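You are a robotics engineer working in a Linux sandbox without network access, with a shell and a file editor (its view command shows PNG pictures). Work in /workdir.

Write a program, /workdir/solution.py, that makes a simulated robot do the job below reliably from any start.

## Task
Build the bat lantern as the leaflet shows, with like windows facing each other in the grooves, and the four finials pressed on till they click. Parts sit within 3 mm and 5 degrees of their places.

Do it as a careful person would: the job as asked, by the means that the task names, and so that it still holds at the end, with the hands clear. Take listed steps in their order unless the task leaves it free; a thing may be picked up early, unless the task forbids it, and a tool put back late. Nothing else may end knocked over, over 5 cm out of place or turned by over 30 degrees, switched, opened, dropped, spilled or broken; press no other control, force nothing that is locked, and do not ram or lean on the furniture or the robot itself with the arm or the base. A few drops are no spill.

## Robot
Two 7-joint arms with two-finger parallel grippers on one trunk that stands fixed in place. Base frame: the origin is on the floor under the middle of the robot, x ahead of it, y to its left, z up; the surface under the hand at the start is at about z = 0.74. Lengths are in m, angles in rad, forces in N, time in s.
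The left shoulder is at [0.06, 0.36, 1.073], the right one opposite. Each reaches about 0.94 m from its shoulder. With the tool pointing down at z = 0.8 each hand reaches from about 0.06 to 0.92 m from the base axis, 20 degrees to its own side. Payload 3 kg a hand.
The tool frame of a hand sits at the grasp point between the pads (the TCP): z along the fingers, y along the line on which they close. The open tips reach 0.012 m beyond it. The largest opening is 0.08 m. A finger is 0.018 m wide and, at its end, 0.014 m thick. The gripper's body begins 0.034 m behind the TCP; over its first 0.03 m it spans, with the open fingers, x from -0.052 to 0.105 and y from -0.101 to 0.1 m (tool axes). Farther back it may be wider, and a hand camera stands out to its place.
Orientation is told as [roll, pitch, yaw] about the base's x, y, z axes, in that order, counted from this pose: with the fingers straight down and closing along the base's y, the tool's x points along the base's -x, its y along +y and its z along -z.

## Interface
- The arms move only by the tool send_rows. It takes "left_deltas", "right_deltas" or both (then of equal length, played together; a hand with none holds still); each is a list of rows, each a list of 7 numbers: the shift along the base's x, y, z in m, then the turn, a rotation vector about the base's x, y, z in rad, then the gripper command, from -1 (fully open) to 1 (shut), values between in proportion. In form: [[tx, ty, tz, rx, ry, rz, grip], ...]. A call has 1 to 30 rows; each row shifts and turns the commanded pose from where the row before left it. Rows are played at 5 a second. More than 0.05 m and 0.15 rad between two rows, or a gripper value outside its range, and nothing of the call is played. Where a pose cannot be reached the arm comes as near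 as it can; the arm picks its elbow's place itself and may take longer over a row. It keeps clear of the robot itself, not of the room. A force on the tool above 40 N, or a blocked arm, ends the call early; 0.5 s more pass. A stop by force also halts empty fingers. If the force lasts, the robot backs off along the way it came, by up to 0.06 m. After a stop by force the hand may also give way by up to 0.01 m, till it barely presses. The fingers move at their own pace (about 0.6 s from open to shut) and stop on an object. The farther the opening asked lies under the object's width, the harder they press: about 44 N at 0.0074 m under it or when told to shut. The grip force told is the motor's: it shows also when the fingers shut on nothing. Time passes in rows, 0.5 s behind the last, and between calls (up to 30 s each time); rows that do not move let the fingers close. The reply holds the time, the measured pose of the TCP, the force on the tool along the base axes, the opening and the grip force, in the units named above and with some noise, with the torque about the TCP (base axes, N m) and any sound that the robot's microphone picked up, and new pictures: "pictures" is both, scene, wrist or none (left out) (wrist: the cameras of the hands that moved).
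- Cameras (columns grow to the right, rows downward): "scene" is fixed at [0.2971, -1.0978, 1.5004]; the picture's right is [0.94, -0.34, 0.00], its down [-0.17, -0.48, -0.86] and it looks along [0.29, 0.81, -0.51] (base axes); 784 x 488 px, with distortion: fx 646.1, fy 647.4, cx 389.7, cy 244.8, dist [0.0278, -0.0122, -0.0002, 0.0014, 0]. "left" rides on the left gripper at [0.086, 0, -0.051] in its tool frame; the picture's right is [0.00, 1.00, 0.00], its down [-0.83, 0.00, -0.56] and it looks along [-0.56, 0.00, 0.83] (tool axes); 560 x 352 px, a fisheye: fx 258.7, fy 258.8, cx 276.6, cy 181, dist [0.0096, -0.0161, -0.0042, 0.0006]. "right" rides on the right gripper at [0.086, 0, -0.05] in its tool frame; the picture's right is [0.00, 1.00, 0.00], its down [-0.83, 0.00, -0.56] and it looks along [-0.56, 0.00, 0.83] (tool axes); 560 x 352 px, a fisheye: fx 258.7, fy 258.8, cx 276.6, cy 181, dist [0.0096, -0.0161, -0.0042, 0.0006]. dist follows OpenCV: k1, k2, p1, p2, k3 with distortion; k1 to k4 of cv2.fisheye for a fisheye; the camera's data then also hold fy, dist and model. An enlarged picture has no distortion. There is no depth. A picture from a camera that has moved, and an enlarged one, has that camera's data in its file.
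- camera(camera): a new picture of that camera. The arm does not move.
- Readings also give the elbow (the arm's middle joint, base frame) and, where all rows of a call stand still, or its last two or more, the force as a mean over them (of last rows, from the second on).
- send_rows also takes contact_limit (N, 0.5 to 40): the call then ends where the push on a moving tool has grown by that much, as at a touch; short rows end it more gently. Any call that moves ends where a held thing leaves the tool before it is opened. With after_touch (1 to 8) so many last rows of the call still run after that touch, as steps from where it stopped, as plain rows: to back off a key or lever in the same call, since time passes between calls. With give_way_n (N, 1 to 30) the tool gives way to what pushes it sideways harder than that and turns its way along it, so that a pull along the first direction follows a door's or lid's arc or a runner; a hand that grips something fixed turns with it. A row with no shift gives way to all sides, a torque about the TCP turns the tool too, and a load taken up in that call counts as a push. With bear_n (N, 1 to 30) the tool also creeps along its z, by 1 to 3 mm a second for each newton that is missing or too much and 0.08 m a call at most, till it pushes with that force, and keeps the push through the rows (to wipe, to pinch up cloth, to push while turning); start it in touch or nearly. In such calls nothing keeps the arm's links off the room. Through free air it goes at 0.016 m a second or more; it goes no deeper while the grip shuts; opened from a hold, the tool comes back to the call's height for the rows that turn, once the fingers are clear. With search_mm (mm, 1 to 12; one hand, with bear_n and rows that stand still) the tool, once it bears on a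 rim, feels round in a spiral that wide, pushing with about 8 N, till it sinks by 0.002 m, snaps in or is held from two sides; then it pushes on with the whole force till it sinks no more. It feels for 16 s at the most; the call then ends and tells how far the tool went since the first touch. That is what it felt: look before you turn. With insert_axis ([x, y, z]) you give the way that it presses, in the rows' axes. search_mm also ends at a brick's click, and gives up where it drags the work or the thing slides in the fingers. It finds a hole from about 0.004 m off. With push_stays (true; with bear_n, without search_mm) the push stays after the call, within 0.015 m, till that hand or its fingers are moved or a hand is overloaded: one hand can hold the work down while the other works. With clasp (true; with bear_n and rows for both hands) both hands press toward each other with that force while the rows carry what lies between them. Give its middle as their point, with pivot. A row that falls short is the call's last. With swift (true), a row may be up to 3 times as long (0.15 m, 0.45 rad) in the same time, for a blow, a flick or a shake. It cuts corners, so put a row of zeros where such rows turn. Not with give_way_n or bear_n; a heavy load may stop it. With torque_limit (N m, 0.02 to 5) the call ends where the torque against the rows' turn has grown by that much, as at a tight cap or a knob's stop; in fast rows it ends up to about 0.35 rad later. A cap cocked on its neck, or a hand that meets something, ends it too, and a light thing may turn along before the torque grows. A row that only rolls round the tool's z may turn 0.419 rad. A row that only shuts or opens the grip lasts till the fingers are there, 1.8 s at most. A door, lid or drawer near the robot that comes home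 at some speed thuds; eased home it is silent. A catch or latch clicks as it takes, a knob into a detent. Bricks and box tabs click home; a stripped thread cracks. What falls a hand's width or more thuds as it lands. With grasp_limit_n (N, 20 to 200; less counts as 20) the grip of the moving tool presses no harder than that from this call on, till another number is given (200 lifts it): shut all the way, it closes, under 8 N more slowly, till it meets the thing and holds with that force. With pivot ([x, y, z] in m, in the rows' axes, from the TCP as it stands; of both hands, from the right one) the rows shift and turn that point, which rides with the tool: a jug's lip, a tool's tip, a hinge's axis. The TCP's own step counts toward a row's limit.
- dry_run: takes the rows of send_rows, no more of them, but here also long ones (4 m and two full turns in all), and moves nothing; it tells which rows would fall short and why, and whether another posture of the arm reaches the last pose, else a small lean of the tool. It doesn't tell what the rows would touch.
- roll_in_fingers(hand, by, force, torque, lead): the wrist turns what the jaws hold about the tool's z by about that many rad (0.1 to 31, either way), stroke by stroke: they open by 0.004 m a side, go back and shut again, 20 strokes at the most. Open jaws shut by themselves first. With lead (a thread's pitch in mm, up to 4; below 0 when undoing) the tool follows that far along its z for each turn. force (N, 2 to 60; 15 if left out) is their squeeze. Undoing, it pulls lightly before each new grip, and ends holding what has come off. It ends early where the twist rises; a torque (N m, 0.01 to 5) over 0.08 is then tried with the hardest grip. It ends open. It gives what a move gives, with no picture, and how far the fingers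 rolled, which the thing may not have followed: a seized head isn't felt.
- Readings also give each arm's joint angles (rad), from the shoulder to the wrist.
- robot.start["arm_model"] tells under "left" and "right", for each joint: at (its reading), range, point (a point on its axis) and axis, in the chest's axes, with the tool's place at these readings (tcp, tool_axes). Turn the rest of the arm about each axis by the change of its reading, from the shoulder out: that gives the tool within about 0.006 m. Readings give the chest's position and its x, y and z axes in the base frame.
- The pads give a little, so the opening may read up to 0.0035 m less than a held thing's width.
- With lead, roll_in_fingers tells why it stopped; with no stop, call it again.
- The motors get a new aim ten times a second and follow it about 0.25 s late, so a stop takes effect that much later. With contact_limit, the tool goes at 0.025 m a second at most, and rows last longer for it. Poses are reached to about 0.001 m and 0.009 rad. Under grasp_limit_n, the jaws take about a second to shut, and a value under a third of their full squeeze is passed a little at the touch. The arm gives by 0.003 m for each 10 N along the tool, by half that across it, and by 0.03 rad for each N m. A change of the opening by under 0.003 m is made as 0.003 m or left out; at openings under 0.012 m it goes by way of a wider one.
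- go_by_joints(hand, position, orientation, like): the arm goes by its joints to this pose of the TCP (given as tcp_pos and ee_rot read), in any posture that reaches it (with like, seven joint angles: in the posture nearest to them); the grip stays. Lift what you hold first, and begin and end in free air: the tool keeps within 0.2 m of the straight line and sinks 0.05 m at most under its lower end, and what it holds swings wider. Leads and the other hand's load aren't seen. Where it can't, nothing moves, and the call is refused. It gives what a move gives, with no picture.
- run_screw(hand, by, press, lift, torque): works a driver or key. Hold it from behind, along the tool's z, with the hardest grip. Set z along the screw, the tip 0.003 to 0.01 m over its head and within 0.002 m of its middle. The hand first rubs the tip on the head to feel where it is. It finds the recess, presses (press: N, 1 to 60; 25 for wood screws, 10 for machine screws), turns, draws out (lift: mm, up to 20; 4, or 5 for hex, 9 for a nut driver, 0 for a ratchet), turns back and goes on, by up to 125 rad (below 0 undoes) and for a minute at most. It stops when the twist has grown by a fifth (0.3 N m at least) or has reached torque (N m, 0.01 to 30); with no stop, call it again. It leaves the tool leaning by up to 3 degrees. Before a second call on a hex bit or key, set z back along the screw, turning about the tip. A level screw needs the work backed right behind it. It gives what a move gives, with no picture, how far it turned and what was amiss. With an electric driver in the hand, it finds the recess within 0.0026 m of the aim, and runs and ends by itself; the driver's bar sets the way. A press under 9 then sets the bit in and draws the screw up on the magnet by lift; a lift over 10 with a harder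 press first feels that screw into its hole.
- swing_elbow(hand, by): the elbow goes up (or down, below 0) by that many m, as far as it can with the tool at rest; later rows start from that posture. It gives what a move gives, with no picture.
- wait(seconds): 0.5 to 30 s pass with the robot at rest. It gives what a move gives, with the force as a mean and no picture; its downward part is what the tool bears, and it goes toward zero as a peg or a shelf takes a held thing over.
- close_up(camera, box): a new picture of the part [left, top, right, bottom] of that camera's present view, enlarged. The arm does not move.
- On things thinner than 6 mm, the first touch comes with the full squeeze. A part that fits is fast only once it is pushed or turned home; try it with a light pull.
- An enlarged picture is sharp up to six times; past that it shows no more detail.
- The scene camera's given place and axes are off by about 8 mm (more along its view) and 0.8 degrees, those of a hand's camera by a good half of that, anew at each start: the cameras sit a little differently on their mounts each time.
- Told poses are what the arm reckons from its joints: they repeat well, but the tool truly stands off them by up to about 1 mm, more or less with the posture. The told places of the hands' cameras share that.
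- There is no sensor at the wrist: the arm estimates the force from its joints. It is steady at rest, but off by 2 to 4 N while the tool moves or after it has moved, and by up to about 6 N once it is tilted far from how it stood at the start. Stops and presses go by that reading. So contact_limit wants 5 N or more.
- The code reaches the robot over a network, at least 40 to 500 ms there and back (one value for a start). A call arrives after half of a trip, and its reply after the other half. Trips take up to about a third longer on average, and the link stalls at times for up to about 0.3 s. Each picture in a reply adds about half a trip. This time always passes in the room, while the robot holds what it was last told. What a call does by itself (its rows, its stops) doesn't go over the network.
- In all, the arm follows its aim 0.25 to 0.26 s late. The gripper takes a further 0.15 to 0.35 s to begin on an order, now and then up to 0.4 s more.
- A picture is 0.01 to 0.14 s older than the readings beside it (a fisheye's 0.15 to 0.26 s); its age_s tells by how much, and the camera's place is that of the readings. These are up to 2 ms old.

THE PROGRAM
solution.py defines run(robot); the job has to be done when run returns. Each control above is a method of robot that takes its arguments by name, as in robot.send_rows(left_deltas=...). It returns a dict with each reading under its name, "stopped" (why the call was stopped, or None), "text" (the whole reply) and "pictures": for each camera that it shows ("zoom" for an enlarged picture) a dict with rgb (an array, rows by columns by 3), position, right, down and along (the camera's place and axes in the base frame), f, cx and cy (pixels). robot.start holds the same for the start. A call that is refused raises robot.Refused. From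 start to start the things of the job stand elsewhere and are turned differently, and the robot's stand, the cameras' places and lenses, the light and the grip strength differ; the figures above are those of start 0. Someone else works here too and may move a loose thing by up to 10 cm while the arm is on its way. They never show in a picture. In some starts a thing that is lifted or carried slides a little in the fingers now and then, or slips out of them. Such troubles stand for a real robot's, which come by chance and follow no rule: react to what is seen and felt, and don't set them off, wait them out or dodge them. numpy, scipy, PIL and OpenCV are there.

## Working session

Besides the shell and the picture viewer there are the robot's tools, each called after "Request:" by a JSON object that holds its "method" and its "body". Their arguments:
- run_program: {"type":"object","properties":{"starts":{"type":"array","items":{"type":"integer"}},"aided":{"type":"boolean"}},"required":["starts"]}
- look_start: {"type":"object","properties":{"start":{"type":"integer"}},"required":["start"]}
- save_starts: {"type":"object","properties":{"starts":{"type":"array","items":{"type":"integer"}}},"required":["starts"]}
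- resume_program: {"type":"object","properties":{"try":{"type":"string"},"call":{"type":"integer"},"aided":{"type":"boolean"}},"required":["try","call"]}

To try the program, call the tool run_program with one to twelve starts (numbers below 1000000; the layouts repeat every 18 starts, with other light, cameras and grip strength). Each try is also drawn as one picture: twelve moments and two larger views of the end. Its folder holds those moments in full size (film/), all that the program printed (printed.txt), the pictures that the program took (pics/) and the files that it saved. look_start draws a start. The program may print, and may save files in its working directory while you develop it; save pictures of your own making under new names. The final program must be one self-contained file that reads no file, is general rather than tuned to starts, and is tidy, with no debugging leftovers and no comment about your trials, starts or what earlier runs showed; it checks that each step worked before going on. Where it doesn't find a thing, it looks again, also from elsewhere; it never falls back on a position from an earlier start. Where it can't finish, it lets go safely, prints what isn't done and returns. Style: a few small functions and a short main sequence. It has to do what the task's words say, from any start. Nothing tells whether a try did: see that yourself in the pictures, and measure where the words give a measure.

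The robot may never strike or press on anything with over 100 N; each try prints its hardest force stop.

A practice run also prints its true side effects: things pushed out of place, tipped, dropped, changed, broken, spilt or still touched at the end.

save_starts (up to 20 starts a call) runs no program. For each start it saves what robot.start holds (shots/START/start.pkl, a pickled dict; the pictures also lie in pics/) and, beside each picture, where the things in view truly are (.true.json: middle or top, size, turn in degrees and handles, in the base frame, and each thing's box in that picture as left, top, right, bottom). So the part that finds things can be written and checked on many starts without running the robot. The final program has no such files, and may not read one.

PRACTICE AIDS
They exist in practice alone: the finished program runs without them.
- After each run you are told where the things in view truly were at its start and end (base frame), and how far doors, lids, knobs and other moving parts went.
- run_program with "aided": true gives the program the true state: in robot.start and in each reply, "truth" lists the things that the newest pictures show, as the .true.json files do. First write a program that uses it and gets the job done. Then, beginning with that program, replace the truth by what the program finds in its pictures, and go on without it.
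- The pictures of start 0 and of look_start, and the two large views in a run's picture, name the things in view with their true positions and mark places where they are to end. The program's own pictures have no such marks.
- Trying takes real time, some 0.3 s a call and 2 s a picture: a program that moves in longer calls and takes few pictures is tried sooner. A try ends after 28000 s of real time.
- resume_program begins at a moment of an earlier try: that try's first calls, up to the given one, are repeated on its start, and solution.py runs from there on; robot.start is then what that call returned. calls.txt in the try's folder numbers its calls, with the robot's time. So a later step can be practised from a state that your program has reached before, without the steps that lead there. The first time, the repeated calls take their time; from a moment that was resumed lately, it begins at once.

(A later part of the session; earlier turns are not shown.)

```bash
cd /workdir && sed -n 1,520p solution.py
```

```text
"""Builds the bat lantern: candle, posts, windows, top frame, finials, roof.

Every part is found by fitting its shape to the edges in the hand cameras' pictures. Grasps are
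planned against what was found, and each part is aimed by sight, felt home and then looked at.
Poses are 4 x 4 matrices in the base frame; shapes are written in mm.
"""
from collections import namedtuple
from contextlib import suppress
from copy import copy
from functools import cache
from itertools import chain, islice, product, takewhile

import cv2
import numpy as np
from numpy.linalg import inv, norm
from scipy.optimize import least_squares
from scipy.spatial import ConvexHull, KDTree
from scipy.spatial.transform import Rotation

MM, DEG = 0.001, np.pi / 180
X, Y, Z = np.eye(3)
RANDOM = np.random.default_rng(1)
TABLE_MIDDLE = np.array([0.66, 0, 0.746])


# ---------------------------------------------------------------- geometry

def pose(shift=(0, 0, 0), turn=(0, 0, 0)):
    """The rigid motion that turns by a rotation vector and then shifts."""
    motion = np.eye(4)
    motion[:3, :3] = cv2.Rodrigues(np.array(turn, float))[0]
    motion[:3, 3] = shift
    return motion


def spin(axis, degrees):
    return pose(turn=axis * degrees * DEG)


def at(x, y, z, yaw=0):
    return pose(np.array([x, y, z]) * MM, Z * yaw * DEG)


def raised(place, height):
    return pose(Z * height) @ place


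def tilt(place):
    """Degrees between a pose's z axis and the vertical, up or down."""
    return np.arccos(np.minimum(abs(place[..., 2, 2]), 1)) / DEG


def yaw_of(place):
    return np.arctan2(place[1, 0], place[0, 0]) / DEG


def moved(motion, points):
    return np.asarray(points) @ motion[:3, :3].T + motion[:3, 3]


def step_between(start, goal):
    """Shift and rotation vector, along the base axes, that lead from one pose to another."""
    turn = Rotation.from_matrix(goal[:3, :3] @ start[:3, :3].T).as_rotvec()
    return np.r_[goal[:3, 3] - start[:3, 3], turn]


def unit(vectors):
    return vectors / np.maximum(norm(vectors, axis=-1, keepdims=True), 1e-12)


def rectangle(half_x, half_y, z, x=0, y=0):
    return np.array([(x + i * half_x, y + j * half_y, z) for i, j in zip((1, -1, -1, 1, 1), (1, 1, -1, -1, 1))])


def circle(radius, z, x=0, y=0):
    angles = np.arange(0, 361, 15) * DEG
    return np.c_[x + radius * np.cos(angles), y + radius * np.sin(angles), np.full(25, z)]


def block(half_x, half_y, low, high, x=0, y=0):
    return np.r_[rectangle(half_x, half_y, low, x, y), rectangle(half_x, half_y, high, x, y)]


def lathed(*profile):
    return np.concatenate([circle(radius, z) for z, radius in profile])


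def hull_edges(hull):
    """Each edge of a convex body as its two ends and the normals of its two faces."""
    for face, (triangle, neighbours) in enumerate(zip(hull.simplices, hull.neighbors)):
        for corner, other in zip(triangle, neighbours):
            normals = hull.equations[[face, other], :3]
            if other > face and normals[0] @ normals[1] < 0.9999:
                yield (*hull.points[triangle[triangle != corner]], *normals)


class Shape:
    """A rigid thing made of convex bodies, with lines (points, normal) marked on their faces."""

    def __init__(self, bodies, marks=(), spacing=1.2):
        hulls = [ConvexHull(body * MM) for body in bodies]
        self.bodies = [np.unique(hull.equations.round(6), axis=0) for hull in hulls]
        edges = [edge for hull in hulls for edge in hull_edges(hull)]
        edges += [(a * MM, b * MM, normal, normal)
                  for outline, normal in marks for a, b in zip(outline, outline[1:])]
        edges = np.array(edges)
        self.corners = np.unique(edges[:, :2].reshape(-1, 3).round(6), axis=0)
        counts = np.ceil(norm(edges[:, 1] - edges[:, 0], axis=1) / (spacing * MM)).astype(int)
        shares = np.concatenate([(np.arange(count) + 0.5) / count for count in counts])
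        edges = np.repeat(edges, counts, axis=0)
        self.points = edges[:, 0] + shares[:, None] * (edges[:, 1] - edges[:, 0])
        self.tangents, self.normals = unit(edges[:, 1] - edges[:, 0]), edges[:, 2:]
        bend = (edges[:, 2] * edges[:, 3]).sum(1)
        self.drawn = (bend < 0.7) | (bend > 0.9999)
        cells = np.round(self.points / (4 * MM))
        self.cloud = np.r_[self.corners, self.points[np.unique(cells, axis=0, return_index=True)[1]]]
        self.middle = (self.corners.min(0) + self.corners.max(0)) / 2
        self.half = self.corners.max(0) - self.middle
        self.radius = norm(self.corners - self.middle, axis=1).max()

    def distance(self, points):
        """How far points lie outside the shape, never overrated; below zero inside."""
        return np.min([(points @ body[:, :3].T + body[:, 3]).max(1) for body in self.bodies], axis=0)

    def hides(self, points, eye, margin=-0.2 * MM):
        """Which of the points the shape, grown by the margin, hides from an eye."""
        hidden = np.zeros(len(points), bool)
        for body in self.bodies:
            height = points @ body[:, :3].T + body[:, 3] - margin
            climb = (eye - points) @ body[:, :3].T
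            crossing = -height / np.where(abs(climb) < 1e-12, 1e-12, climb)
            enters = np.where(climb < 0, crossing, 0).max(1).clip(0)
            leaves = np.where(climb >= 0, crossing, 1).min(1).clip(None, 1)
            hidden |= enters < leaves
        return hidden


def joined(things):
    """One shape, to be seen in pictures, that is made of several (shape, pose)."""
    whole = copy(things[0][0])
    whole.bodies = [body @ inv(place) for shape, place in things for body in shape.bodies]
    whole.points = np.concatenate([moved(place, shape.points) for shape, place in things])
    whole.tangents = np.concatenate([shape.tangents @ place[:3, :3].T for shape, place in things])
    whole.normals = np.concatenate([shape.normals @ place[:3, :3].T for shape, place in things])
    whole.drawn = np.concatenate([shape.drawn for shape, _ in things])
    whole.radius = norm(whole.points - whole.middle, axis=1).max()
    return whole


def gap(solids, things, least=0.03):
    """The least distance between two lists of (shape, pose), up to a limit."""
    for (solid, here), (thing, there) in product(solids, things):
        relative = inv(there) @ here
        if norm(moved(relative, solid.middle) - thing.middle) < solid.radius + thing.radius + least:
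            for shape, points in ((thing, moved(relative, solid.cloud)), (solid, moved(inv(relative), thing.cloud))):
                near = (abs(points - shape.middle) < shape.half + least).all(1)
                least = shape.distance(points[near]).min(initial=least) if near.any() else least
    return least


def lowest(solids):
    return min(moved(place, shape.corners)[:, 2].min() for shape, place in solids)


def resting(shape, attitude, spot):
    """The pose in which a shape, turned like the attitude, rests on the floor with its middle over a spot."""
    place = pose(spot - moved(attitude, shape.middle)) @ attitude
    return raised(place, spot[2] - lowest([(shape, place)]))


def offsets(shape, here, there):
    """How a shape's corners in one pose lie off the nearest of its corners in another."""
    corners, targets = moved(here, shape.corners), moved(there, shape.corners)
    return corners - targets[KDTree(targets).query(corners)[1]]


def apart(shape, here, there):
    return norm(offsets(shape, here, there), axis=1).max()


# ---------------------------------------------------------------- the kit

CORNERS = [(40, -40), (40, 40), (-40, -40), (-40, 40)]
SOCKETS = [(-10, 165), (65, 165), (-10, 235), (65, 235)]
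STANDS = [(40, -150), (110, -150), (40, -260), (110, -260)]
DOWN, LYING = spin(Y, 180), spin(Y, 90)


def window_shape(half_figure):
    figure = half_figure + [(-x, z) for x, z in half_figure[::-1] if x]
    pane = [(x * 18.1 + 8 * np.cos(a), 45 + z * 28.4 + 8 * np.sin(a))
            for quarter, (x, z) in enumerate(((1, 1), (-1, 1), (-1, -1), (1, -1)))
            for a in (quarter * 90 + np.arange(0, 91, 30)) * DEG]
    return Shape([block(34.5, 1.5, 0, 90)], [(np.array([(x, depth * side, z) for x, z in line + line[:1]]), Y * side)
                                             for line, depth in ((pane, 0.45), (figure, 0.75)) for side in (1, -1)])


def post_shape():
    groove = np.array([(9, y, z) for y, z in ((-2.1, 100.5), (-2.1, 9.5), (2.1, 9.5), (2.1, 100.5))])
    marks = [(moved(turn, outline), moved(turn, normal)) for turn in (spin(Z, a) for a in range(0, 360, 90))
             for outline, normal in ((groove, X), (rectangle(2, 2.1, 100.5, 7)[:4], Z))]
    return Shape([block(5, 5, 0, 9.5), block(9, 9, 9.5, 100.5), lathed((100.5, 3), (114.5, 3), (116, 1.5))], marks)


def frame_shape():
    """The top frame is seen as one slab with marks, and it is in the way as four bars."""
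    outlines = [rectangle(29, 29, 3)] + [circle(3.4, 3, *xy) for xy in CORNERS]
    frame = Shape([block(52, 52, -3, 3)], [(line * (1, 1, side), Z * side) for side in (1, -1) for line in outlines])
    frame.bodies = Shape([moved(spin(Z, a), block(11.5, 52, -3, 3, 40.5)) for a in range(0, 360, 90)]).bodies
    return frame


BASE = Shape([block(56, 56, 0, 16)], [(circle(15.6, 16), Z)] + [(rectangle(5.3, 5.3, 16, *xy), Z) for xy in CORNERS])
CANDLE = Shape([lathed((0, 15), (38.5, 15), (40, 13.5)), lathed((39, 2), (43.5, 3.9), (46, 4.3), (52, 3.1), (59, 0.2))])
POST = post_shape()
BAT = window_shape([(0, 38.1), (2.6, 42.8), (6.3, 39.9), (9.1, 44.4), (13.6, 41.7), (16.7, 47.1), (22.8, 46.3),
                    (19.4, 53), (12.1, 55.5), (7.9, 51.2), (3.6, 50.3), (2.8, 55.7), (1.6, 53)])
STAR = window_shape([(0, 65.1), (4.7, 52.6), (17.9, 51.9), (7.8, 43.7), (11.1, 30.6), (0, 37.9)])
WINDOWS = (BAT, STAR)
FRAME = frame_shape()
FINIAL = Shape([lathed((0, 7.5), (12, 7.5), (15.5, 6.1), (22, 0.5))], [(circle(3.3, 0), -Z)], spacing=0.6)
ROOF = Shape([block(28.1, 28.1, 0, 6), np.r_[block(33, 33, 6, 7.2), rectangle(6.7, 6.7, 35.4)],
              lathed((35.4, 6.5), (49, 6.5), (51, 4.8))])
BOARD = Shape([block(11.2, 11.2, 0, 9, *xy) for xy in SOCKETS] + [block(8, 40.8, 0, 12, *xy) for xy in STANDS]
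              + [block(59, 4, 0, 9, -60, y) for y in (-128, -172)], [(rectangle(260, 360, 0, 120), Z)], spacing=3)
LEAFLET = np.r_[rectangle(100, 212, 0, 278), rectangle(5, 212, 262, 333)]
BACKDROP = Shape([LEAFLET, block(10, 600, 0, 600, 395)], spacing=8)

Grip = namedtuple("Grip", "site width cost clearance")
Kind = namedtuple("Kind", "name shape tint turns depth rests grips")


def grips(site, width, most_lean, cost=0, clearance=1.2):
    """Ways to hold a part by a site, with the fingers closing along the site's y and their tips clear of the floor."""
    return [Grip(site @ spin(Y, lean) @ DOWN, width * MM, cost, clearance * MM)
            for lean in range(-most_lean, most_lean + 1, 15)]


def askew_site(shape, degrees):
    """The site between the two spots where the pads meet a lying shape that is turned against them."""
    turn = spin(X, degrees) @ LYING
    reach = shape.corners @ turn[:3, 1]
    spots = [shape.corners[abs(reach - end) < 0.6 * MM].mean(0) for end in (reach.min(), reach.max())]
    return pose(np.mean(spots, axis=0)) @ turn


def post_grips():
    """Across the post, with the fingers along it or at right angles to it."""
    for z, cost in ((89, 0), (75, 4), (60, 4), (42, 6), (25, 6)):
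        yield from grips(at(0, 0, z), 18, 120, cost)
        yield from grips(at(7, 0, z) @ LYING, 18, 30, cost + 10, clearance=11)


def window_grips():
    """By the faces at the top, by the side edges, or by the faces anywhere round the rim."""
    yield from grips(at(0, 0, 79), 3, 15)
    for z, cost in ((80, 2), (62, 5), (40, 8), (15, 8)):
        yield from grips(at(0, 0, z, 90), 69, 135, cost, clearance=0)
    for x, z, side in ((0, 83, 0), (26, 81, 45), (28, 60, 90), (28, 30, 90), (26, 9, 135), (0, 7, 180)):
        yield from grips(at(x, 0, z) @ spin(Y, side), 3, 45, 10)


def finial_grips():
    """Across the finial, or askew between its tip and its foot."""
    yield from grips(at(0, 0, 10.5), 15, 105)
    for askew, cost in ((15, 5), (30, 12), (45, 12), (60, 3), (75, 3), (90, 3)):
        for turn in {askew, 180 - askew, 180 + askew, 360 - askew}:
            yield from grips(askew_site(FINIAL, turn), 23, 30, cost)


UPRIGHT_OR_LYING = [np.eye(4), LYING]
WINDOW_RESTS = [np.eye(4), spin(X, 90)]
KINDS = {kind.name: kind for kind in (
    Kind("base", BASE, (0.44, 0.38, 0.9), 4, 0, [np.eye(4)], []),
    Kind("candle", CANDLE, (0.17, 0.14, 0.9), 36, 6 * MM, UPRIGHT_OR_LYING, grips(at(0, 0, 30), 30, 90)),
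    Kind("post", POST, (0.84, 0.88, -1.9), 4, 9.5 * MM, UPRIGHT_OR_LYING, [*post_grips()]),
    Kind("bat window", BAT, (1.37, 2.1, -0.8), 2, 91 * MM, WINDOW_RESTS, [*window_grips()]),
    Kind("star window", STAR, (1.03, -1.7, -2), 2, 91 * MM, WINDOW_RESTS, [*window_grips()]),
    Kind("top frame", FRAME, (0.44, 0.38, 0.9), 4, 15.5 * MM, [np.eye(4)],
         grips(at(0, 40.5, 0), 23, 30) + grips(at(0, 40.5, 0, 180), 23, 30)),
    Kind("finial", FINIAL, (0.49, 1.15, 0), 12, 9.5 * MM, UPRIGHT_OR_LYING, [*finial_grips()]),
    Kind("roof", ROOF, (-0.98, 0.73, -1), 4, 6 * MM, [np.eye(4)],
         grips(at(0, 0, 46.5), 13, 30) + grips(at(0, 0, 6.6), 66, 150, 10, clearance=0)))}


class Part:
    """One piece: its seat on the base, the points of other parts that bear it, and where it is now."""

    def __init__(self, name, seat, supports=(), holder=None):
        self.kind, self.shape = KINDS[name], KINDS[name].shape
        self.seat, self.supports, self.holder = seat, supports, holder
        self.place, self.last_seen, self.seated, self.snapped = None, None, False, False
        self.tries, self.grasps = 0, []

    def lose(self):
        self.place, self.last_seen, self.seated = None, self.place, False

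    def corners(self):
        return moved(self.place, self.shape.corners)

    def middle(self):
        return moved(self.last_seen if self.place is None else self.place, self.shape.middle)


def lantern_parts():
    """All parts in the leaflet's order."""
    base = Part("base", np.eye(4))
    on_base = [(base, (*xy, 16)) for xy in CORNERS]
    posts = [Part("post", at(*xy, 6.5), on_base, at(*socket, 0)) for xy, socket in zip(CORNERS, SOCKETS)]
    windows, names = [], ["bat window"] * 2 + ["star window"] * 2
    for name, (x, y), stand in zip(names, [(40, 0), (-40, 0), (0, 40), (0, -40)], STANDS):
        grooves = [(post, ((4 * u + x) / 5, (4 * v + y) / 5, 107))
                   for post, (u, v) in zip(posts, CORNERS) if u == x or v == y]
        windows.append(Part(name, at(x, y, 16, 90 if x else 0), grooves, at(*stand, 0, 90)))
    on_pins = [(post, (*xy, 122)) for post, xy in zip(posts, CORNERS)]
    frame = Part("top frame", at(0, 0, 110), on_pins, at(-60, -150, 12))
    on_frame = [(frame, (*xy, 113)) for xy in CORNERS]
    return [base, Part("candle", at(0, 0, 10), on_base), *posts, *windows, frame,
            *[Part("finial", at(*xy, 113), on_frame) for xy in CORNERS], Part("roof", at(0, 0, 107), on_frame)]


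# ---------------------------------------------------------------- seeing

class View:
    """A picture with the place of its camera, and what is known to block the sight in it."""

    def __init__(self, picture, mount=np.eye(4), screens=()):
        self.lens, self.screens = picture, list(screens)
        axes = np.column_stack([picture[axis] for axis in ("right", "down", "along")])
        self.told = pose(picture["position"], Rotation.from_matrix(axes).as_rotvec())
        self.camera = self.told @ mount
        self.light = cv2.GaussianBlur((np.asarray(picture["rgb"], np.float32) / 255) ** 2.2, (0, 0), 0.8) + 0.001
        self.size = np.array(self.light.shape[1::-1])
        self.cache = {}

    def pixels(self, points, camera=None):
        return lens_pixels(self.lens, moved(inv(self.camera if camera is None else camera), points))

    def sees(self, points, things):
        """Which points lie in the picture and behind none of the things, given as (shape, pose)."""
        pixels, eye = self.pixels(points), self.camera[:3, 3]
        seen = ((pixels > 4) & (pixels < self.size - 5)).all(1)
        rays = unit(points - eye)
        seen &= rays @ self.camera[:3, 2] > 0.5
        for shape, place in self.screens + list(things):
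            middle = moved(place, shape.middle) - eye
            near = seen & (norm(np.cross(rays, middle), axis=1) < shape.radius)
            if near.any():
                seen[near] = ~shape.hides(moved(inv(place), points[near]), moved(inv(place), eye))
        return seen

    def edge_maps(self, blur):
        """For eight directions across an edge, how surely there is such an edge at each pixel."""
        if blur not in self.cache:
            smooth = cv2.GaussianBlur(16 * self.light ** 0.25, (0, 0), blur / 2)
            slope_x, slope_y = (cv2.Sobel(smooth, -1, *order, scale=(1 + blur) / 12) for order in ((1, 0), (0, 1)))
            xx, xy, yy = (np.einsum("ijk,ijk->ij", *pair) for pair in
                          ((slope_x, slope_x), (slope_x, slope_y), (slope_y, slope_y)))
            maps = []
            for angle in np.arange(8) * np.pi / 8:
                across = xx * np.cos(angle) ** 2 + xy * np.sin(2 * angle) + yy * np.sin(angle) ** 2
                sureness = (across / (xx + yy + 0.05)) ** 4
                maps.append(cv2.GaussianBlur(sureness.astype(np.float32), (0, 0), blur / 2))
            self.cache[blur] = np.array(maps)
        return self.cache[blur]


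def lens_pixels(lens, points):
    """Where points, given in a camera's own axes, fall in its picture."""
    flat = points[..., :2] / np.maximum(points[..., 2:], 1e-4)
    if lens.get("model") == "fisheye":
        angle = np.arctan(norm(flat, axis=-1, keepdims=True))
        flat = unit(flat) * angle * np.polyval([*lens["dist"][::-1], 1], angle ** 2)
    elif "dist" in lens:
        flat = flat * np.polyval([lens["dist"][1], lens["dist"][0], 1], (flat ** 2).sum(-1, keepdims=True))
    return flat * (lens["f"], lens.get("fy", lens["f"])) + (lens["cx"], lens["cy"])


def sample(image, pixels):
    return cv2.remap(image, np.asarray(pixels, np.float32), None, cv2.INTER_LINEAR, borderMode=cv2.BORDER_REPLICATE)


def outline(view, shape, place, others, frame):
    """The shape's visible edge points: pixels, directions across, and pixel motion per step of the frame."""
    facing = np.einsum("ijk,ik->ij", shape.normals, unit(moved(inv(place), view.camera[:3, 3]) - shape.points))
    chosen = np.flatnonzero((facing.min(1) * facing.max(1) < 0) | shape.drawn & (facing.max(1) > 0.12))
    hiders = [(shape, place), *others] if len(shape.bodies) > 1 else others
    chosen = chosen[view.sees(moved(place, shape.points[chosen]), hiders)]
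    points = moved(place, shape.points[chosen])
    pixels = view.pixels(points)
    slopes = np.stack([view.pixels(points + 1e-5 * axis) - pixels for axis in (X, Y, Z)], axis=2) / 1e-5
    along = np.einsum("ijk,ik->ij", slopes, shape.tangents[chosen] @ place[:3, :3].T)
    turning = np.cross((points - frame[:3, 3])[:, None], slopes)
    motion = np.concatenate([slopes @ frame[:3, :3], turning @ frame[:3, :3]], axis=2)
    return pixels, unit(along[:, ::-1] * (1, -1)), motion, chosen


def edge_offsets(view, pixels, across, reach):
    """How far across each edge point the picture's edge lies, and how distinct it is (0 to 1)."""
    steps = np.arange(-reach - 1, reach + 1.01, 0.5)
    line = pixels[:, None] + steps[:, None] * across[:, None]
    along = across[:, None, ::-1] * (1, -1)
    profile = sum(sample(view.light, line + side * along) for side in (-1, 0, 1)) / 3
    slope = norm((profile[:, 2:] - profile[:, :-2]) / profile.mean(1, keepdims=True) ** 0.7, axis=2)
    before, peak, after = slope[:, :-2], slope[:, 1:-1], slope[:, 2:]
    merit = peak * ((peak >= before) & (peak > after)) * np.exp(-(steps[2:-2] / reach) ** 2)
    best = (np.arange(len(pixels)), merit.argmax(1))
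    fine = 0.25 * (after - before)[best] / np.maximum((2 * peak - before - after)[best], 1e-6)
    return steps[2:-2][best[1]] + fine.clip(-0.5, 0.5), merit[best] ** 2 / (merit[best] ** 2 + 0.025 ** 2)


def nudged(place, frame, step):
    return frame @ pose(step[:3], step[3:]) @ inv(frame) @ place


def rough_fit(shape, guess, views, spread, others, frame):
    """A random search, narrowed round by round, for the step that lays most edges on the pictures' edges."""
    step, cloud = np.zeros(6), RANDOM.normal(size=(1500, 6)) * spread
    for blur in (5, 5, 3, 3, 1.5):
        matches = [np.zeros((1, len(cloud)))]
        for view in views:
            pixels, across, motion, _ = outline(view, shape, nudged(guess, frame, step), others, frame)
            few = RANDOM.permutation(len(pixels))[:300]
            spots = (pixels[few, :, None] + motion[few] @ cloud.T).round().astype(int)
            direction = np.round(np.arctan2(across[few, 1], across[few, 0]) / np.pi * 8).astype(int) % 8
            matches.append(view.edge_maps(blur)[direction[:, None], spots[:, 1].clip(0, view.size[1] - 1),
                                                spots[:, 0].clip(0, view.size[0] - 1)])
        scores = np.concatenate(matches).mean(0) - 0.008 * (((step + cloud) / spread) ** 2).sum(1)
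        leaders = cloud[np.argsort(-scores)[:30]]
        step, leaders = step + leaders[0], leaders - leaders[0]
        cloud = np.r_[leaders, np.repeat(leaders, 20, 0) + RANDOM.normal(size=(600, 6)) * spread * blur / 20]
    return step


def fit(shape, guess, views, spread, others=(), frame=None):
    """The pose near the guess that matches the pictures best, and the share of its edges that show in them.

    The spread tells how far off the guess may be, in mm and degrees along the axes of the frame.
    """
    frame = pose(guess[:3, 3]) if frame is None else frame
    spread = np.array(spread) * np.repeat([MM, DEG], 3)
    step, shares = rough_fit(shape, guess, views, spread, others, frame), [0]
    for reach in (5, 4, 3, 3, 2, 2, 2):
        normal, pull, shares = np.diag(spread ** -2), -step / spread ** 2, []
        for view in views:
            pixels, across, motion, _ = outline(view, shape, nudged(guess, frame, step), others, frame)
            if len(pixels) > 10:
                offsets, sureness = edge_offsets(view, pixels, across, reach)
                slopes = np.einsum("ij,ijk->ik", across, motion)
                weights = sureness * (1 - (offsets / reach) ** 2).clip(0) ** 2 * min(4, 150 / len(pixels))
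                normal, pull = normal + slopes.T * weights @ slopes, pull + slopes.T * weights @ offsets
                shares += list(sureness * (abs(offsets) < 1.2))
        step = step + np.linalg.solve(normal, pull)
    place = nudged(guess, frame, step)
    return place, np.mean(shares or [0]) * (lowest([(shape, place)]) > TABLE_MIDDLE[2] - 0.012)


def best_fit(fits):
    return max(fits, key=lambda found: found[1])


def fit_near_or_far(shape, guess, views, near, far, others, frame=None):
    """Fits with a small spread, and with a large one where that matches clearly better."""
    fits = [fit(shape, guess, views, near, others, frame)]
    fits += [fit(shape, guess, views, far, others, frame) for _ in range(2) if fits[0][1] < 0.85]
    best = best_fit(fits)
    return best if best[1] > fits[0][1] + 0.06 else fits[0]


def fit_part(shape, guess, views, near, far, others, frame=None):
    """Fits a part. A fallen post or window is also tried slid along and end for end, as its long edges still match."""
    place, share = fit_near_or_far(shape, guess, views, near, far, others, frame)
    if shape not in (POST, *WINDOWS) or tilt(place) < 30:
        return place, share
    ends = [place, place @ at(0, 0, 110 if shape is POST else 90) @ spin(X, 180)]
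    lengthwise = (0.6, 0.6, 10, 0.6, 0.6, 1)
    return best_fit(fit(shape, end, views, lengthwise, others, end @ pose(shape.middle)) for end in ends * 3)


def tints(view, points):
    """The colours at points, as logarithms of red over green, green over blue, and green."""
    red, green, blue = np.moveaxis(np.log(sample(view.light, view.pixels(points))), -1, 0)
    return np.stack([red - green, green - blue, green], -1)


def table_field(view, things, height):
    """A grid of points over the table, and which of them the camera sees well."""
    field = np.stack(np.meshgrid(np.arange(0.3, 1.05, 0.002), np.arange(-0.6, 0.65, 0.002), [height]), -1)[:, :, 0]
    rays = unit(field - view.camera[:3, 3])
    seen = view.sees(field.reshape(-1, 3), things).reshape(field.shape[:2])
    return field, seen & (rays[..., 2] < -0.55) & (rays @ view.camera[:3, 2] > 0.65)


def mat_tint(view, height):
    """The mat's colour in this camera: it is the least red of the large areas."""
    field, seen = table_field(view, [], height)
    colours = tints(view, field)[seen]
    low, high = np.percentile(colours[:, 0], [4, 16])
    return np.median(colours[(colours[:, 0] > low) & (colours[:, 0] < high)], axis=0)


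def coloured(view, kind, points, mat):
    """Which points show a kind's colour rather than that of the mat, the wood or another kind."""
    mat_and_wood = [(0, 0, 0), (0, 0, -1), (0.49, 0.51, 0.3), (0.49, 0.51, -0.7)]
    palette = [kind.tint] + mat_and_wood + [other.tint for other in KINDS.values()]
    colours = tints(view, points) - mat
    return np.argmin([norm((colours - tint) * (1, 1, 0.3), axis=-1) for tint in palette], axis=0) == 0


def colour_spots(view, kind, things, height, mat):
    """Points of a level plane where the picture shows a kind's colour and none of the known things."""
    field, seen = table_field(view, things, height)
    mask = (seen & coloured(view, kind, field, mat)).astype(np.uint8)
    for operation in (cv2.MORPH_OPEN, cv2.MORPH_CLOSE):
        mask = cv2.morphologyEx(mask, operation, np.ones((3, 3)))
    count, labels = cv2.connectedComponents(mask)
    spots = [field[labels == label] for label in range(1, count)]
    face = np.prod(np.sort(2 * kind.shape.half)[1:]) / 0.002 ** 2
    return [spot.mean(0) for spot in sorted(spots, key=len, reverse=True) if 0.1 * face < len(spot) < 6 * face]
```

```bash
cd /workdir && sed -n 520,1000p solution.py
```

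```text
def rests_at(view, kind, spot, floor, tumbled=False):
    """Poses in which a part could stand or lie at a spot of a picture; for one that has tumbled, lean there."""
    eye, shape = view.camera[:3, 3], kind.shape
    leaning = [spin(X, lean) @ spin(Z, roll) for lean in range(20, 180, 25) for roll in range(0, 360 // kind.turns, 45)]
    for rest in leaning if tumbled else kind.rests:
        for yaw in range(0, 360 if tilt(rest) > 1 else 360 // kind.turns, 30):
            guess = spin(Z, yaw) @ rest @ pose(-shape.middle)
            height = floor - lowest([(shape, guess)])
            yield pose(eye + (spot - eye) * (height - eye[2]) / (spot[2] - eye[2])) @ guess


def best_guess(shape, guesses, views, things):
    """The best fit from any of several rough guesses, and how well it matches. The first view counts most."""
    def about(place):
        return pose(moved(place, shape.middle))

    def refined(guess):
        place, share = fit_part(shape, guess, views, (2, 2, 1.5, 4, 4, 3), (7, 7, 10, 10, 10, 5), things, about(guess))
        return place, (share + fit(shape, place, views[:1], (1, 1, 1, 0.1, 0.1, 0.1), things)[1]) / 2

    def merit(found):
        """A finial looks much alike at several slants, but it stays aslant only where it leans on something."""
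        place, share = found
        unsteady = shape is FINIAL and gap([(shape, place)], things) > 3 * MM
        return share * (1 - unsteady * min(tilt(place), 90 - tilt(place)) / 100)

    fits = [fit(shape, guess, views[:1], (6, 6, 1.5, 5, 5, 10), things, about(guess)) for guess in guesses]
    return max((refined(place) for place, _ in sorted(fits, key=merit)[-3:]), key=merit)


def grounded(shape, place, view, floor):
    """A pose that all but rests on the floor, set level if it is a lying finial's and slid along the line of sight."""
    if shape is FINIAL and tilt(place) > 80:
        place = nudged(place, pose(moved(place, shape.middle)), np.r_[0, 0, 0, np.cross(Z, place[:3, 2]) * place[2, 2]])
    rise, ray = floor - lowest([(shape, place)]), place[:3, 3] - view.camera[:3, 3]
    return pose(ray * rise / ray[2]) @ place if -5 * MM < -rise < 3 * MM else place


# ---------------------------------------------------------------- the arms

FINGER = Shape([block(9, 7, -6, 12, 0, 7), np.r_[rectangle(9, 7, -6, 0, 9), rectangle(11, 10, -34, 0, 17)]], spacing=3)
CAMERA_PROFILE = ((85, -45), (106, -64), (84, -80), (30, -90), (30, -70))
PALM = Shape([np.r_[rectangle(24, 100, -34), block(32, 100, -100, -50)], block(13, 18, -77, -43, -39),
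              np.array([(x, y, z) for x, z in CAMERA_PROFILE for y in (-22, 22)]), lathed((-260, 48), (-100, 48))],
             spacing=4)
PAD_EDGES = (([(7.2, 42, 11.2), (7.2, 50.7, 11.2), (8.6, 49.9, -5.2)], X),
             ([(7.6, 48.6, -5.5), (-8.6, 48.6, -5.5), (-8.6, 42, -5.5)], -Z))
OPEN_PADS = Shape([], [(np.array(line) * (1, side, 1), normal) for line, normal in PAD_EDGES for side in (1, -1)], 0.3)
WIDEST = 0.08
WATCHPOST = np.array([0.395, 0.316])  # over which point the left hand waits while the right one works


class Trouble(Exception):
    """A step did not go as it should."""


class Setback(Trouble):
    """A trouble that may be met only a few times before the job is given up."""


def fingers(tool, opening):
    return [(FINGER, tool @ spin(Z, side) @ pose(Y * opening / 2)) for side in (0, 180)]


def hand(tool, opening):
    return fingers(tool, opening) + [(PALM, tool)]


class Arm:
    """One arm with its gripper and camera. While it holds a part, part.place is tool @ hold."""

    def __init__(self, robot, side):
        self.robot, self.side, self.sign = robot, side, 1 if side == "left" else -1
        self.grip, self.part, self.hold, self.width = -1.0, None, None, 0
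        self.mount, self.mat, self.snapped = np.eye(4), None, False
        self.read(robot.start)
        model = robot.start["arm_model"][side]
        self.axes, self.pivots = unit(np.array(model["axis"])), np.add(model["point"], robot.start["chest position"])
        self.first_joints, self.first_tool = self.joints, self.tool
        self.limits = np.array(model["range"]) + (0.12, -0.12)
        self.limits[[3, 5], 0] = 0.65, 0.25
        self.lens = robot.start["pictures"][side]
        self.eye = inv(self.tool) @ View(self.lens).told

    def read(self, reply):
        turn = Rotation.from_euler("xyz", reply[f"{self.side}_ee_rot"]).as_rotvec()
        self.tool = pose(reply[f"{self.side}_tcp_pos"], turn) @ DOWN
        self.joints, self.opening = np.array(reply[f"{self.side}_joint angles"]), reply[f"{self.side}_opening"]

    def forward(self, joints):
        """The tool's pose at these joint angles, and each joint's axis and pivot."""
        motion, axes, pivots = np.eye(4), [], []
        for axis, pivot, angle in zip(self.axes, self.pivots, joints - self.first_joints):
            axes.append(motion[:3, :3] @ axis)
            pivots.append(moved(motion, pivot))
            turn = pose(turn=axis * angle)
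            turn[:3, 3] = pivot - turn[:3, :3] @ pivot
            motion = motion @ turn
        return motion @ self.first_tool, np.array(axes), np.array(pivots)

    def posture(self, goal):
        """Joint angles that reach a pose well inside their ranges, elbow up and clear of the other hand; else None."""
        joints = np.array([0, 0.2, 0, 1.9, 0, 0.9, 0])
        joints[6] = step_between(self.forward(joints)[0], goal)[3:] @ self.axes[6]
        for _ in range(25):
            tool, axes, pivots = self.forward(joints)
            error = step_between(tool, goal)
            if norm(error) < 1e-3:
                joints[6] = (joints[6] - self.limits[6, 0]) % (2 * np.pi) + self.limits[6, 0]
                within = ((joints > self.limits[:, 0]) & (joints < self.limits[:, 1])).all()
                return joints if within and norm(pivots[4, :2] - WATCHPOST * (1, -self.sign)) > 0.18 else None
            slopes = np.c_[np.cross(axes, tool[:3, 3] - pivots), axes].T * (1, 1, 0, 1, 1, 1, 1)
            change = slopes.T @ np.linalg.solve(slopes @ slopes.T + 1e-4 * np.eye(6), error)
            joints += change / max(1, 2.5 * norm(change))
        return None

    def load(self, tool):
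        return [(self.part.shape, tool @ self.hold)] if self.part else []

    def solids(self, tool):
        return hand(tool, self.opening) + self.load(tool)

    def play(self, waypoints, stride=0.04, rests=1, **options):
        """Moves straight through the poses. Gives the last reply."""
        rows = []
        for start, goal in zip([self.tool, *waypoints], waypoints):
            step = step_between(start, goal)
            count = int(max(norm(step[:3]) / stride, norm(step[3:]) / 0.14) + 0.99) or 1
            rows += [[*(step / count).tolist(), self.grip]] * count
        rows += [[0.0] * 6 + [self.grip]] * rests
        for first in range(0, len(rows), 30):
            reply = self.robot.send_rows(**{f"{self.side}_deltas": rows[first:first + 30]}, **options)
            self.read(reply)
            self.snapped |= "snap" in reply["text"].partition("heard")[2]
            if self.part and self.opening < self.width / 2:
                part, self.part = self.part, None
                part.last_seen = self.tool @ self.hold
                raise Trouble(f"the {part.kind.name} slipped out of the fingers")
            if reply["stopped"]:
                break
        return reply

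    def set_opening(self, opening):
        self.grip = float(1 - 2 * min(opening, WIDEST) / WIDEST)
        self.play([])

    def feel(self, goal):
        """Creeps down to a pose, and eases off if it touches something on the way."""
        if self.play([goal], MM, contact_limit=7)["stopped"]:
            self.play([raised(self.tool, 0.6 * MM)])

    def bear(self, force, **options):
        """Pushes straight down with a force."""
        self.play([], rests=8, bear_n=force, insert_axis=[0, 0, -1], **options)

    def settle(self, goal, tip, tolerance):
        """Comes down to a pose again and again, till a point of the tool is sideways where it should be."""
        for _ in range(4):
            if self.play([raised(goal, 3 * MM), goal], 4 * MM, contact_limit=10)["stopped"]:
                return False
            if norm((moved(self.tool, tip) - moved(goal, tip))[:2]) < tolerance:
                break
        return True

    def unwind(self):
        """Takes an arm whose shoulder or wrist has turned over back to its usual posture, high above the table."""
        rest = pose((0.5, 0.25 * self.sign, 1.12))
        above = raised(self.tool, max(0, 1 - self.tool[2, 3]))
        self.play([above, pose(rest[:3, 3] - above[:3, 3]) @ above])
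        with suppress(self.robot.Refused):
            self.read(self.robot.go_by_joints(hand=self.side, position=rest[:3, 3].tolist(), orientation=[0, 0, 0],
                                              like=self.posture(rest @ DOWN).tolist()))

    def travel(self, goal, things):
        """Goes up, across at the least height that clears the things, and down to the goal."""
        joints = self.posture(goal)
        if joints is None:
            raise Trouble(f"the {self.side} arm cannot reach that far")
        if abs(self.joints[[2, 4]]).max() > 1.7:
            self.unwind()
        count = int(max(norm(goal[:3, 3] - self.tool[:3, 3]) / 0.04, abs(joints - self.joints).max() / 0.12)) + 1
        path = np.array([self.forward(between)[0] for between in np.linspace(self.joints, joints, count + 1)])
        path[0], path[-1] = self.tool, goal
        path[:, :3, 3] = np.linspace(self.tool[:3, 3], goal[:3, 3], count + 1)
        for height in np.arange(path[:, 2, 3].min(), 1.1, 0.02):
            path[:, 2, 3] = path[:, 2, 3].clip(height)
            if count == 1 or all(gap(self.solids(tool), things) > 0.015 for tool in path):
                break
        stopped = self.play([*path[int(path[0, 2, 3] == self.tool[2, 3]):], goal])["stopped"]
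        if stopped or norm(step_between(self.tool, goal) * np.repeat([10, 1], 3)) > 0.06:
            raise Setback(f"the {self.side} arm did not arrive: {stopped or 'it fell short'}")

    def viewpoint(self, target, distance, heading, slant):
        """The tool pose from which the camera sees a target: slanted from above, more so if that is out of reach."""
        tools = [spin(Z, heading * self.sign) @ spin(Y, 34 - slant - more) @ DOWN for more in (0, 12, 24)]
        tools = [pose(target - moved(tool @ self.eye, Z * distance)) @ tool for tool in tools]
        return next((tool for tool in tools if self.posture(tool) is not None), None)

    def look(self, points=None):
        """The camera's whole view, or a close-up of the points."""
        if points is None:
            picture = self.robot.camera(camera=self.side)["pictures"][self.side]
        else:
            size = np.array(self.lens["rgb"].shape[1::-1])
            pixels = lens_pixels(self.lens, moved(inv(self.tool @ self.eye @ self.mount), points)).clip(0, size)
            half = np.clip(np.ptp(pixels, axis=0).max() / 2 + 20, 47, size[1] / 2)
            middle = ((pixels.min(0) + pixels.max(0)) / 2).clip(half, size - half)
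            box = np.r_[middle - half, middle + half].round().astype(int).tolist()
            picture = self.robot.close_up(camera=self.side, box=box)["pictures"]["zoom"]
        view = View(picture, self.mount)
        self.tool = view.told @ inv(self.eye)
        view.screens = fingers(self.tool, self.opening)
        return view

    def pad_sights(self):
        """The corners of the open pads, and where close-ups show them, as (view, points, pixels)."""
        self.set_opening(WIDEST)
        corners = OPEN_PADS.corners
        views = [self.look(moved(self.tool, corners[corners[:, 1] * side > 0])) for side in (-1, 1)]
        for view in views:
            view.screens = []
        rough = [fit(OPEN_PADS, self.tool, views, (5, 5, 5, 0.5, 0.5, 0.5))[0] for _ in range(6)]
        found, share = best_fit(fit(OPEN_PADS, guess, views, (1, 1, 1, 0.5, 0.5, 0.5)) for guess in rough)
        return [(view, moved(self.tool, corners), view.pixels(moved(found, corners))) for view in views if share > 0.7]

    def calibrate(self, base, things):
        """Finds how the camera sits on the hand, from its own pads and the base. Gives the base's pose."""
        pads = self.pad_sights()
        sights, top = [], rectangle(56, 56, 16)[:4] * MM

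        def misfit(x):
            mount, corners = pose(x[:3], x[3:6]), moved(base @ pose(x[6:9], Z * x[9]), top)
            errors = [x[:10] / (0.005, 0.005, 0.005, 0.01, 0.01, 0.01, 0.05, 0.05, 0.001, 0.1), x[10:] / 0.0004]
            errors += [(view.pixels(points, view.told @ mount) - pixels) / 3 for view, points, pixels in pads]
            errors += [(view.pixels(corners + slack, view.told @ mount) - pixels) / 0.3
                       for (view, pixels), slack in zip(sights, x[10:].reshape(-1, 3))]
            return np.concatenate([error.ravel() for error in errors])

        x = least_squares(misfit, np.zeros(19), x_scale=MM).x
        for angle in ((0.33, 0, 40), (0.26, -80, 25), (0.22, 20, 25)):
            self.mount, guess = pose(x[:3], x[3:6]), base @ pose(x[6:9], Z * x[9])
            if (tool := self.viewpoint(moved(guess, top).mean(0), *angle)) is None:
                continue
            self.travel(tool, things)
            view = self.look(moved(guess, top))
            found, share = fit(BASE, guess, [view], (6, 6, 3, 0.7, 0.7, 2))
            if share > 0.5:
                sights.append((view, view.pixels(moved(found, top))))
                x = least_squares(misfit, x, x_scale=MM).x
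        if len(sights) < 2:
            raise Trouble("the base is not where it was seen")
        self.mount = pose(x[:3], x[3:6])
        return base @ pose(x[6:9], Z * x[9])


# ---------------------------------------------------------------- planning

Plan = namedtuple("Plan", "cost arm turn grip goal seats")
SLACK = 10 * MM  # how much wider than a part the fingers open
CELL = 15 * MM  # the step in which ways across the table are searched
MAKESHIFT = 8  # grips that cost this much serve only to set a part aside


def by_edges(grip):
    """Whether a grip spans a whole window or roof."""
    return grip.width > 0.06


def early_release(grip):
    """A window held by its edges is let go this far above its seat, before the fingers meet the pins."""
    return 0.122 - grip.site[2, 3] if by_edges(grip) else 0


def grasp(place, shape, grip, leeway=0):
    """The tool pose for a grip, raised till the fingertips clear what the part rests on; None if too high."""
    pad = (8, 3, 12.6) if by_edges(grip) else (6.8, 3, 10.4)
    site = place @ grip.site
    tool = site @ pose(-3.5 * MM * Z)
    tips = lowest(fingers(tool, grip.width + SLACK))
    tool = raised(tool, max(0, lowest([(shape, place)]) + grip.clearance - tips))
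    return tool if (abs(moved(inv(tool), site[:3, 3])) < np.array(pad) * MM + leeway).all() else None


def awkwardness(arm, tools):
    """A first guess at how hard tool poses are for an arm: leaning, twisted or far away."""
    heading = np.arctan2(-tools[..., 1, 0], -tools[..., 0, 0]) + arm.sign * 30 * DEG
    reach = norm(tools[..., :2, 3] - 0.2 * tools[..., :2, 2] - arm.pivots[0, :2], axis=-1)
    return (tilt(tools) / 25) ** 2 + 0.2 * (1 - np.cos(heading)) + (reach / 0.8) ** 6 + 30 * tools[..., 2, 1] ** 2


def crowding(arm, tool, opening, things, floor, lift):
    """How tight it is to bring the hand straight down to a pose; infinite where it can't be done."""
    room = lowest([(PALM, tool)]) - floor - 2 * MM
    for height in (0, 0.015, 0.03, 0.06, 0.1):
        room = gap(hand(raised(tool, height), opening), things, min(room, 0.015)) if room > MM else 0
    postures = [arm.posture(raised(tool, height)) for height in (0, lift) if room > MM]
    if not postures or any(joints is None for joints in postures):
        return np.inf
    wrist = arm.forward(postures[0])[2][4:5]
    clear = all(shape.distance(moved(inv(place), wrist))[0] > 0.075 for shape, place in things)
    strain = postures[0][4] ** 2 / 4 + 30 * max(0, 1.1 - min(joints[3] for joints in postures)) ** 2
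    return 5 * MM / room + strain if clear and wrist[0, 2] > floor + 0.08 else np.inf


def grasps(part):
    """Each (grip, turn of the part, tool pose) that takes a part from above."""
    for grip, yaw in product(part.kind.grips, range(0, 360, 360 // part.kind.turns)):
        tool = grasp(part.place @ spin(Z, yaw), part.shape, grip)
        if tool is not None and tool[2, 2] < -0.6 and abs(tool[2, 1]) < 0.45:
            yield grip, spin(Z, yaw), tool


def grasp_options(arms, part, places, costs, seats):
    """Each grasp that has not been tried twice, with the tool's poses at the goals and a first guess at the costs."""
    steepest = np.where(seats, -0.93 if part.shape is FINIAL else -0.24, -0.6)
    for grip, turn, tool in grasps(part):
        puts = places @ inv(part.place @ turn) @ tool
        allowed = (puts[:, 2, 2] < steepest) & (abs(puts[:, 2, 1]) < 0.3) & ~(seats & (grip.cost >= MAKESHIFT))
        repeats = sum(norm(tool - earlier) < 0.1 for earlier in part.grasps)
        for arm in arms if allowed.any() and repeats < 2 else []:
            guesses = np.where(allowed, costs + awkwardness(arm, puts), np.inf) + awkwardness(arm, tool)
            yield guesses + grip.cost + 3 * repeats, arm, turn, grip, tool, puts


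def best_plan(arms, part, goals, things, floor):
    """The easiest way to take a part to one of the goals, given as (pose, cost, whether it is the seat)."""
    places, costs, seats = (np.array(column) for column in zip(*goals))
    sorts = [np.flatnonzero(costs // 5 == level) for level in np.unique(costs // 5)]
    options = sorted(grasp_options(arms, part, places, costs, seats), key=lambda option: option[0].min())
    best, itself = Plan(np.inf, *[None] * 5), [(part.shape, part.place)]
    for guesses, arm, turn, grip, tool, puts in options:
        if guesses.min() + 0.7 >= best.cost:
            break
        opening = min(grip.width + SLACK, WIDEST)
        taking = crowding(arm, tool, opening, things + itself, lowest(itself), 0.055)
        for index in np.concatenate([sort[np.argsort(guesses[sort])[:12]] for sort in sorts]):
            if guesses[index] + taking + 0.35 < best.cost:
                early = early_release(grip) * seats[index]
                lift = part.kind.depth * seats[index] + 0.025 - early
                putting = crowding(arm, raised(puts[index], early), opening, things, floor(places[index, :3, 3]), lift)
                if guesses[index] + taking + putting < best.cost:
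                    best = Plan(guesses[index] + taking + putting, arm, turn, grip, places[index], seats[index])
    return best if best.arm else None


def pokes(arms, points, leans, edge=8):
    """Each (arm, tool pose) that sets a shut finger's lower edge on one of the (point, cost), the easiest first."""
    ways = [(arm, pose(point) @ spin(Z, heading) @ spin(Y, lean) @ DOWN @ at(edge * np.sign(lean), 5, -12), cost)
            for arm, (point, cost), heading, lean in product(arms, points, range(0, 360, 30), leans)]
    return [way[:2] for way in sorted(ways, key=lambda way: awkwardness(*way[:2]) + 5 * way[2])]


def points_behind(part, heading, floor):
    """From where a fingertip can sweep into a part: on the floor, over the holders or near the part's top."""
    cloud = moved(part.place, part.shape.cloud)
    top = cloud[:, 2].max()
    heights = {floor - 2 * MM, floor + 13.5 * MM, max(top - 8 * MM, floor + 13.5 * MM)}
    asides = (0, -0.3, 0.3, -0.6, 0.6) + (-1.7, 1.7) * (part.shape is FINIAL)
    for height, aside in product([height for height in heights if height < top - 3 * MM], asides):
        above = moved(spin(Z, -heading), cloud[cloud[:, 2] > height + MM] * (1, 1, 0))
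        line = above.mean(0) + aside * np.ptp(above[:, 1]) / 2 * Y - np.outer(np.arange(0.1, 0, -0.002), X)
        yield moved(spin(Z, heading), line[np.argmax(KDTree(above).query(line)[0] < 0.022)]) + height * Z, abs(aside)


def points_on(part, heading, floor):
    """Where a fingertip can press on a part to draw it along, which it follows only in part."""
    for aside in (0, -0.55, 0.55):
        inner = moved(part.place, part.shape.middle + aside * part.shape.half * Z)
        line = inner + np.outer(np.arange(0.06, -0.001, -0.0005), Z)
        for point in line[part.shape.distance(moved(inv(part.place), line)) < 0][:1]:
            yield point - 3 * MM * Z, abs(aside)


def way_out(arms, part, things, floor, free):
    """The shortest chain of free shifts that takes a part to where it can be grasped or will topple; else None."""
    ways = [(arm, tool, min(grip.width + SLACK, WIDEST)) for grip, _, tool in grasps(part) for arm in arms]
    steps = sorted(product((-1, 0, 1), (-1, 0, 1), [0]), key=norm)
    paths, reached = [np.zeros((1, 3))], {(0, 0, 0)}
    for path in paths:
        motion = pose(path[-1] * CELL)
        takeable = (crowding(arm, motion @ tool, opening, things, floor, 0.055) < 2 for arm, tool, opening in ways)
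        if len(path) > 2 and (any(takeable) if ways else gap([(part.shape, motion @ part.place)], things) > 0.02):
            return path * CELL
        for cell in path[-1] + steps if len(path) < 22 else []:
            if tuple(cell) not in reached and free(cell * CELL):
                paths.append(np.r_[path, [cell]])
            reached.add(tuple(cell))
    return None


def sweeps(arms, part, things, floor):
    """Lists of (heading, shift), the best first: toward a way out, then toward more room."""
    cloud = moved(part.place, part.shape.cloud)
    foot = cloud[cloud[:, 2] < cloud[:, 2].min() + 4 * MM] + 2.5 * MM * Z

    def room(shift):
        return gap([(part.shape, pose(shift) @ part.place)], things, 0.05)

    def free(shift):
        """The part can ride up on low things, but its foot can't."""
        stumbles = (shape.distance(moved(inv(place), foot + shift)).min() < -MM for shape, place in things)
        return room(shift + 18 * MM * Z) > -MM and not any(stumbles)

    shifts = [(heading, shift) for heading in range(0, 360, 15)
              for shift in takewhile(free, np.outer(np.arange(1, 10) * CELL, moved(spin(Z, heading), X)))]
    if (path := way_out(arms, part, things, floor, free)) is not None:
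        yield ranked(shifts, lambda shift: (CELL * np.arange(len(path)) - 2 * norm(path - shift, axis=1)).max() - CELL)
    yield ranked(shifts, lambda shift: 0.02 + room(shift) - abs(norm(shift) - 0.05) / 10)


def ranked(shifts, gain):
    """The (heading, shift) that gain something, the best first."""
    gains = np.array([gain(shift) for _, shift in shifts])
    return [shifts[index] for index in np.argsort(-gains) if gains[index] > 0]


def best_sweep(arms, part, things, floor):
    """How the shut fingers can move a part toward the open, as (arm, first tool pose, shift); else None."""
    itself = [(part.shape, part.place)]

    @cache
    def starts(points, heading):
        stroke = pose(moved(spin(Z, heading), X) * 0.025 * (points is points_behind))
        ways = pokes(arms, list(points(part, heading, floor)), range(-45, 46, 15))
        ways = (way for way in ways if gap(hand(raised(way[1], 9 * MM), 0), itself) > 0)
        ways = (way for way in ways if gap(fingers(stroke @ way[1], 0), itself) < -2 * MM * (part.shape is FINIAL))
        ways = (way for way in ways if all(norm((way[1] - earlier)[:3, 3]) > 0.01 for earlier in part.grasps))
        return list(islice((way for way in ways if crowding(*way, 0, things, floor, 0.04) < 6), 80))

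    for shifts in sweeps(arms, part, things, floor):
        for points, (heading, shift) in product((points_behind, points_on), shifts):
            shift = shift + CELL * unit(shift)
            for arm, tool in starts(points, heading * (points is points_behind)):
                stations = (pose(shift * share) @ tool for share in (1, 0.5, 0.25, 0.75))
                if all(crowding(arm, station, 0, things, floor, 0.04) < 6 for station in stations):
                    return arm, tool, shift
    return None


# ---------------------------------------------------------------- the table

LOOKOUTS = [((-0.03, 0.17), 0.38, 0, 22), ((0.05, 0.12), 0.33, -70, 25), ((0.1, 0.08), 0.3, 0, 10),
            ((-0.18, 0.15), 0.36, 0, 5), ((0, 0.38), 0.34, 0, 25), ((0.08, 0.25), 0.3, 50, 25)]
SURE = 0.55  # the share of its edges that must show for a thing to count as seen
TURN, MOST_TRIES = 7, 40  # steps with one part before another of its kind is taken up, and before giving up


class Bench:
    """What is known of the things on the table, and the looking that keeps it true."""

    def __init__(self, robot):
        self.robot, self.arms = robot, [Arm(robot, side) for side in ("left", "right")]
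        self.parts = lantern_parts()
        self.base, self.board, self.working = self.parts[0], None, list(self.arms)

    def things(self, *left_out):
        fixed = [] if self.board is None else [(BOARD, self.board), (BACKDROP, self.board)]
        known = [part for part in self.parts if part.place is not None and part not in left_out]
        return fixed + [(part.shape, part.place) for part in known]

    def lantern(self):
        return [part for part in self.parts if part.seated]

    def over_base(self, point):
        return self.base.seated and abs(moved(inv(self.base.place), point)[:2]).max() < BASE.half[0]

    def floor(self, point):
        """The height of the base, the mat or the table under a point."""
        if self.board is None:
            return TABLE_MIDDLE[2]
        x, y, _ = moved(inv(self.board), point) / MM
        return self.board[2, 3] + (16 if self.over_base(point) else 0 if x > -140 and abs(y) < 360 else -6) * MM

    def seat_of(self, part):
        """Where a part belongs, going by where the parts that bear it really stand."""
        planned = np.array([point for _, point in part.supports]) * MM
        found = np.array([moved(bearer.place @ inv(bearer.seat), np.multiply(point, MM))
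                          for bearer, point in part.supports])
        yaw = np.angle(np.vdot(*[(points - points.mean(0)) @ (1, 1j, 0) for points in (planned, found)]))
```

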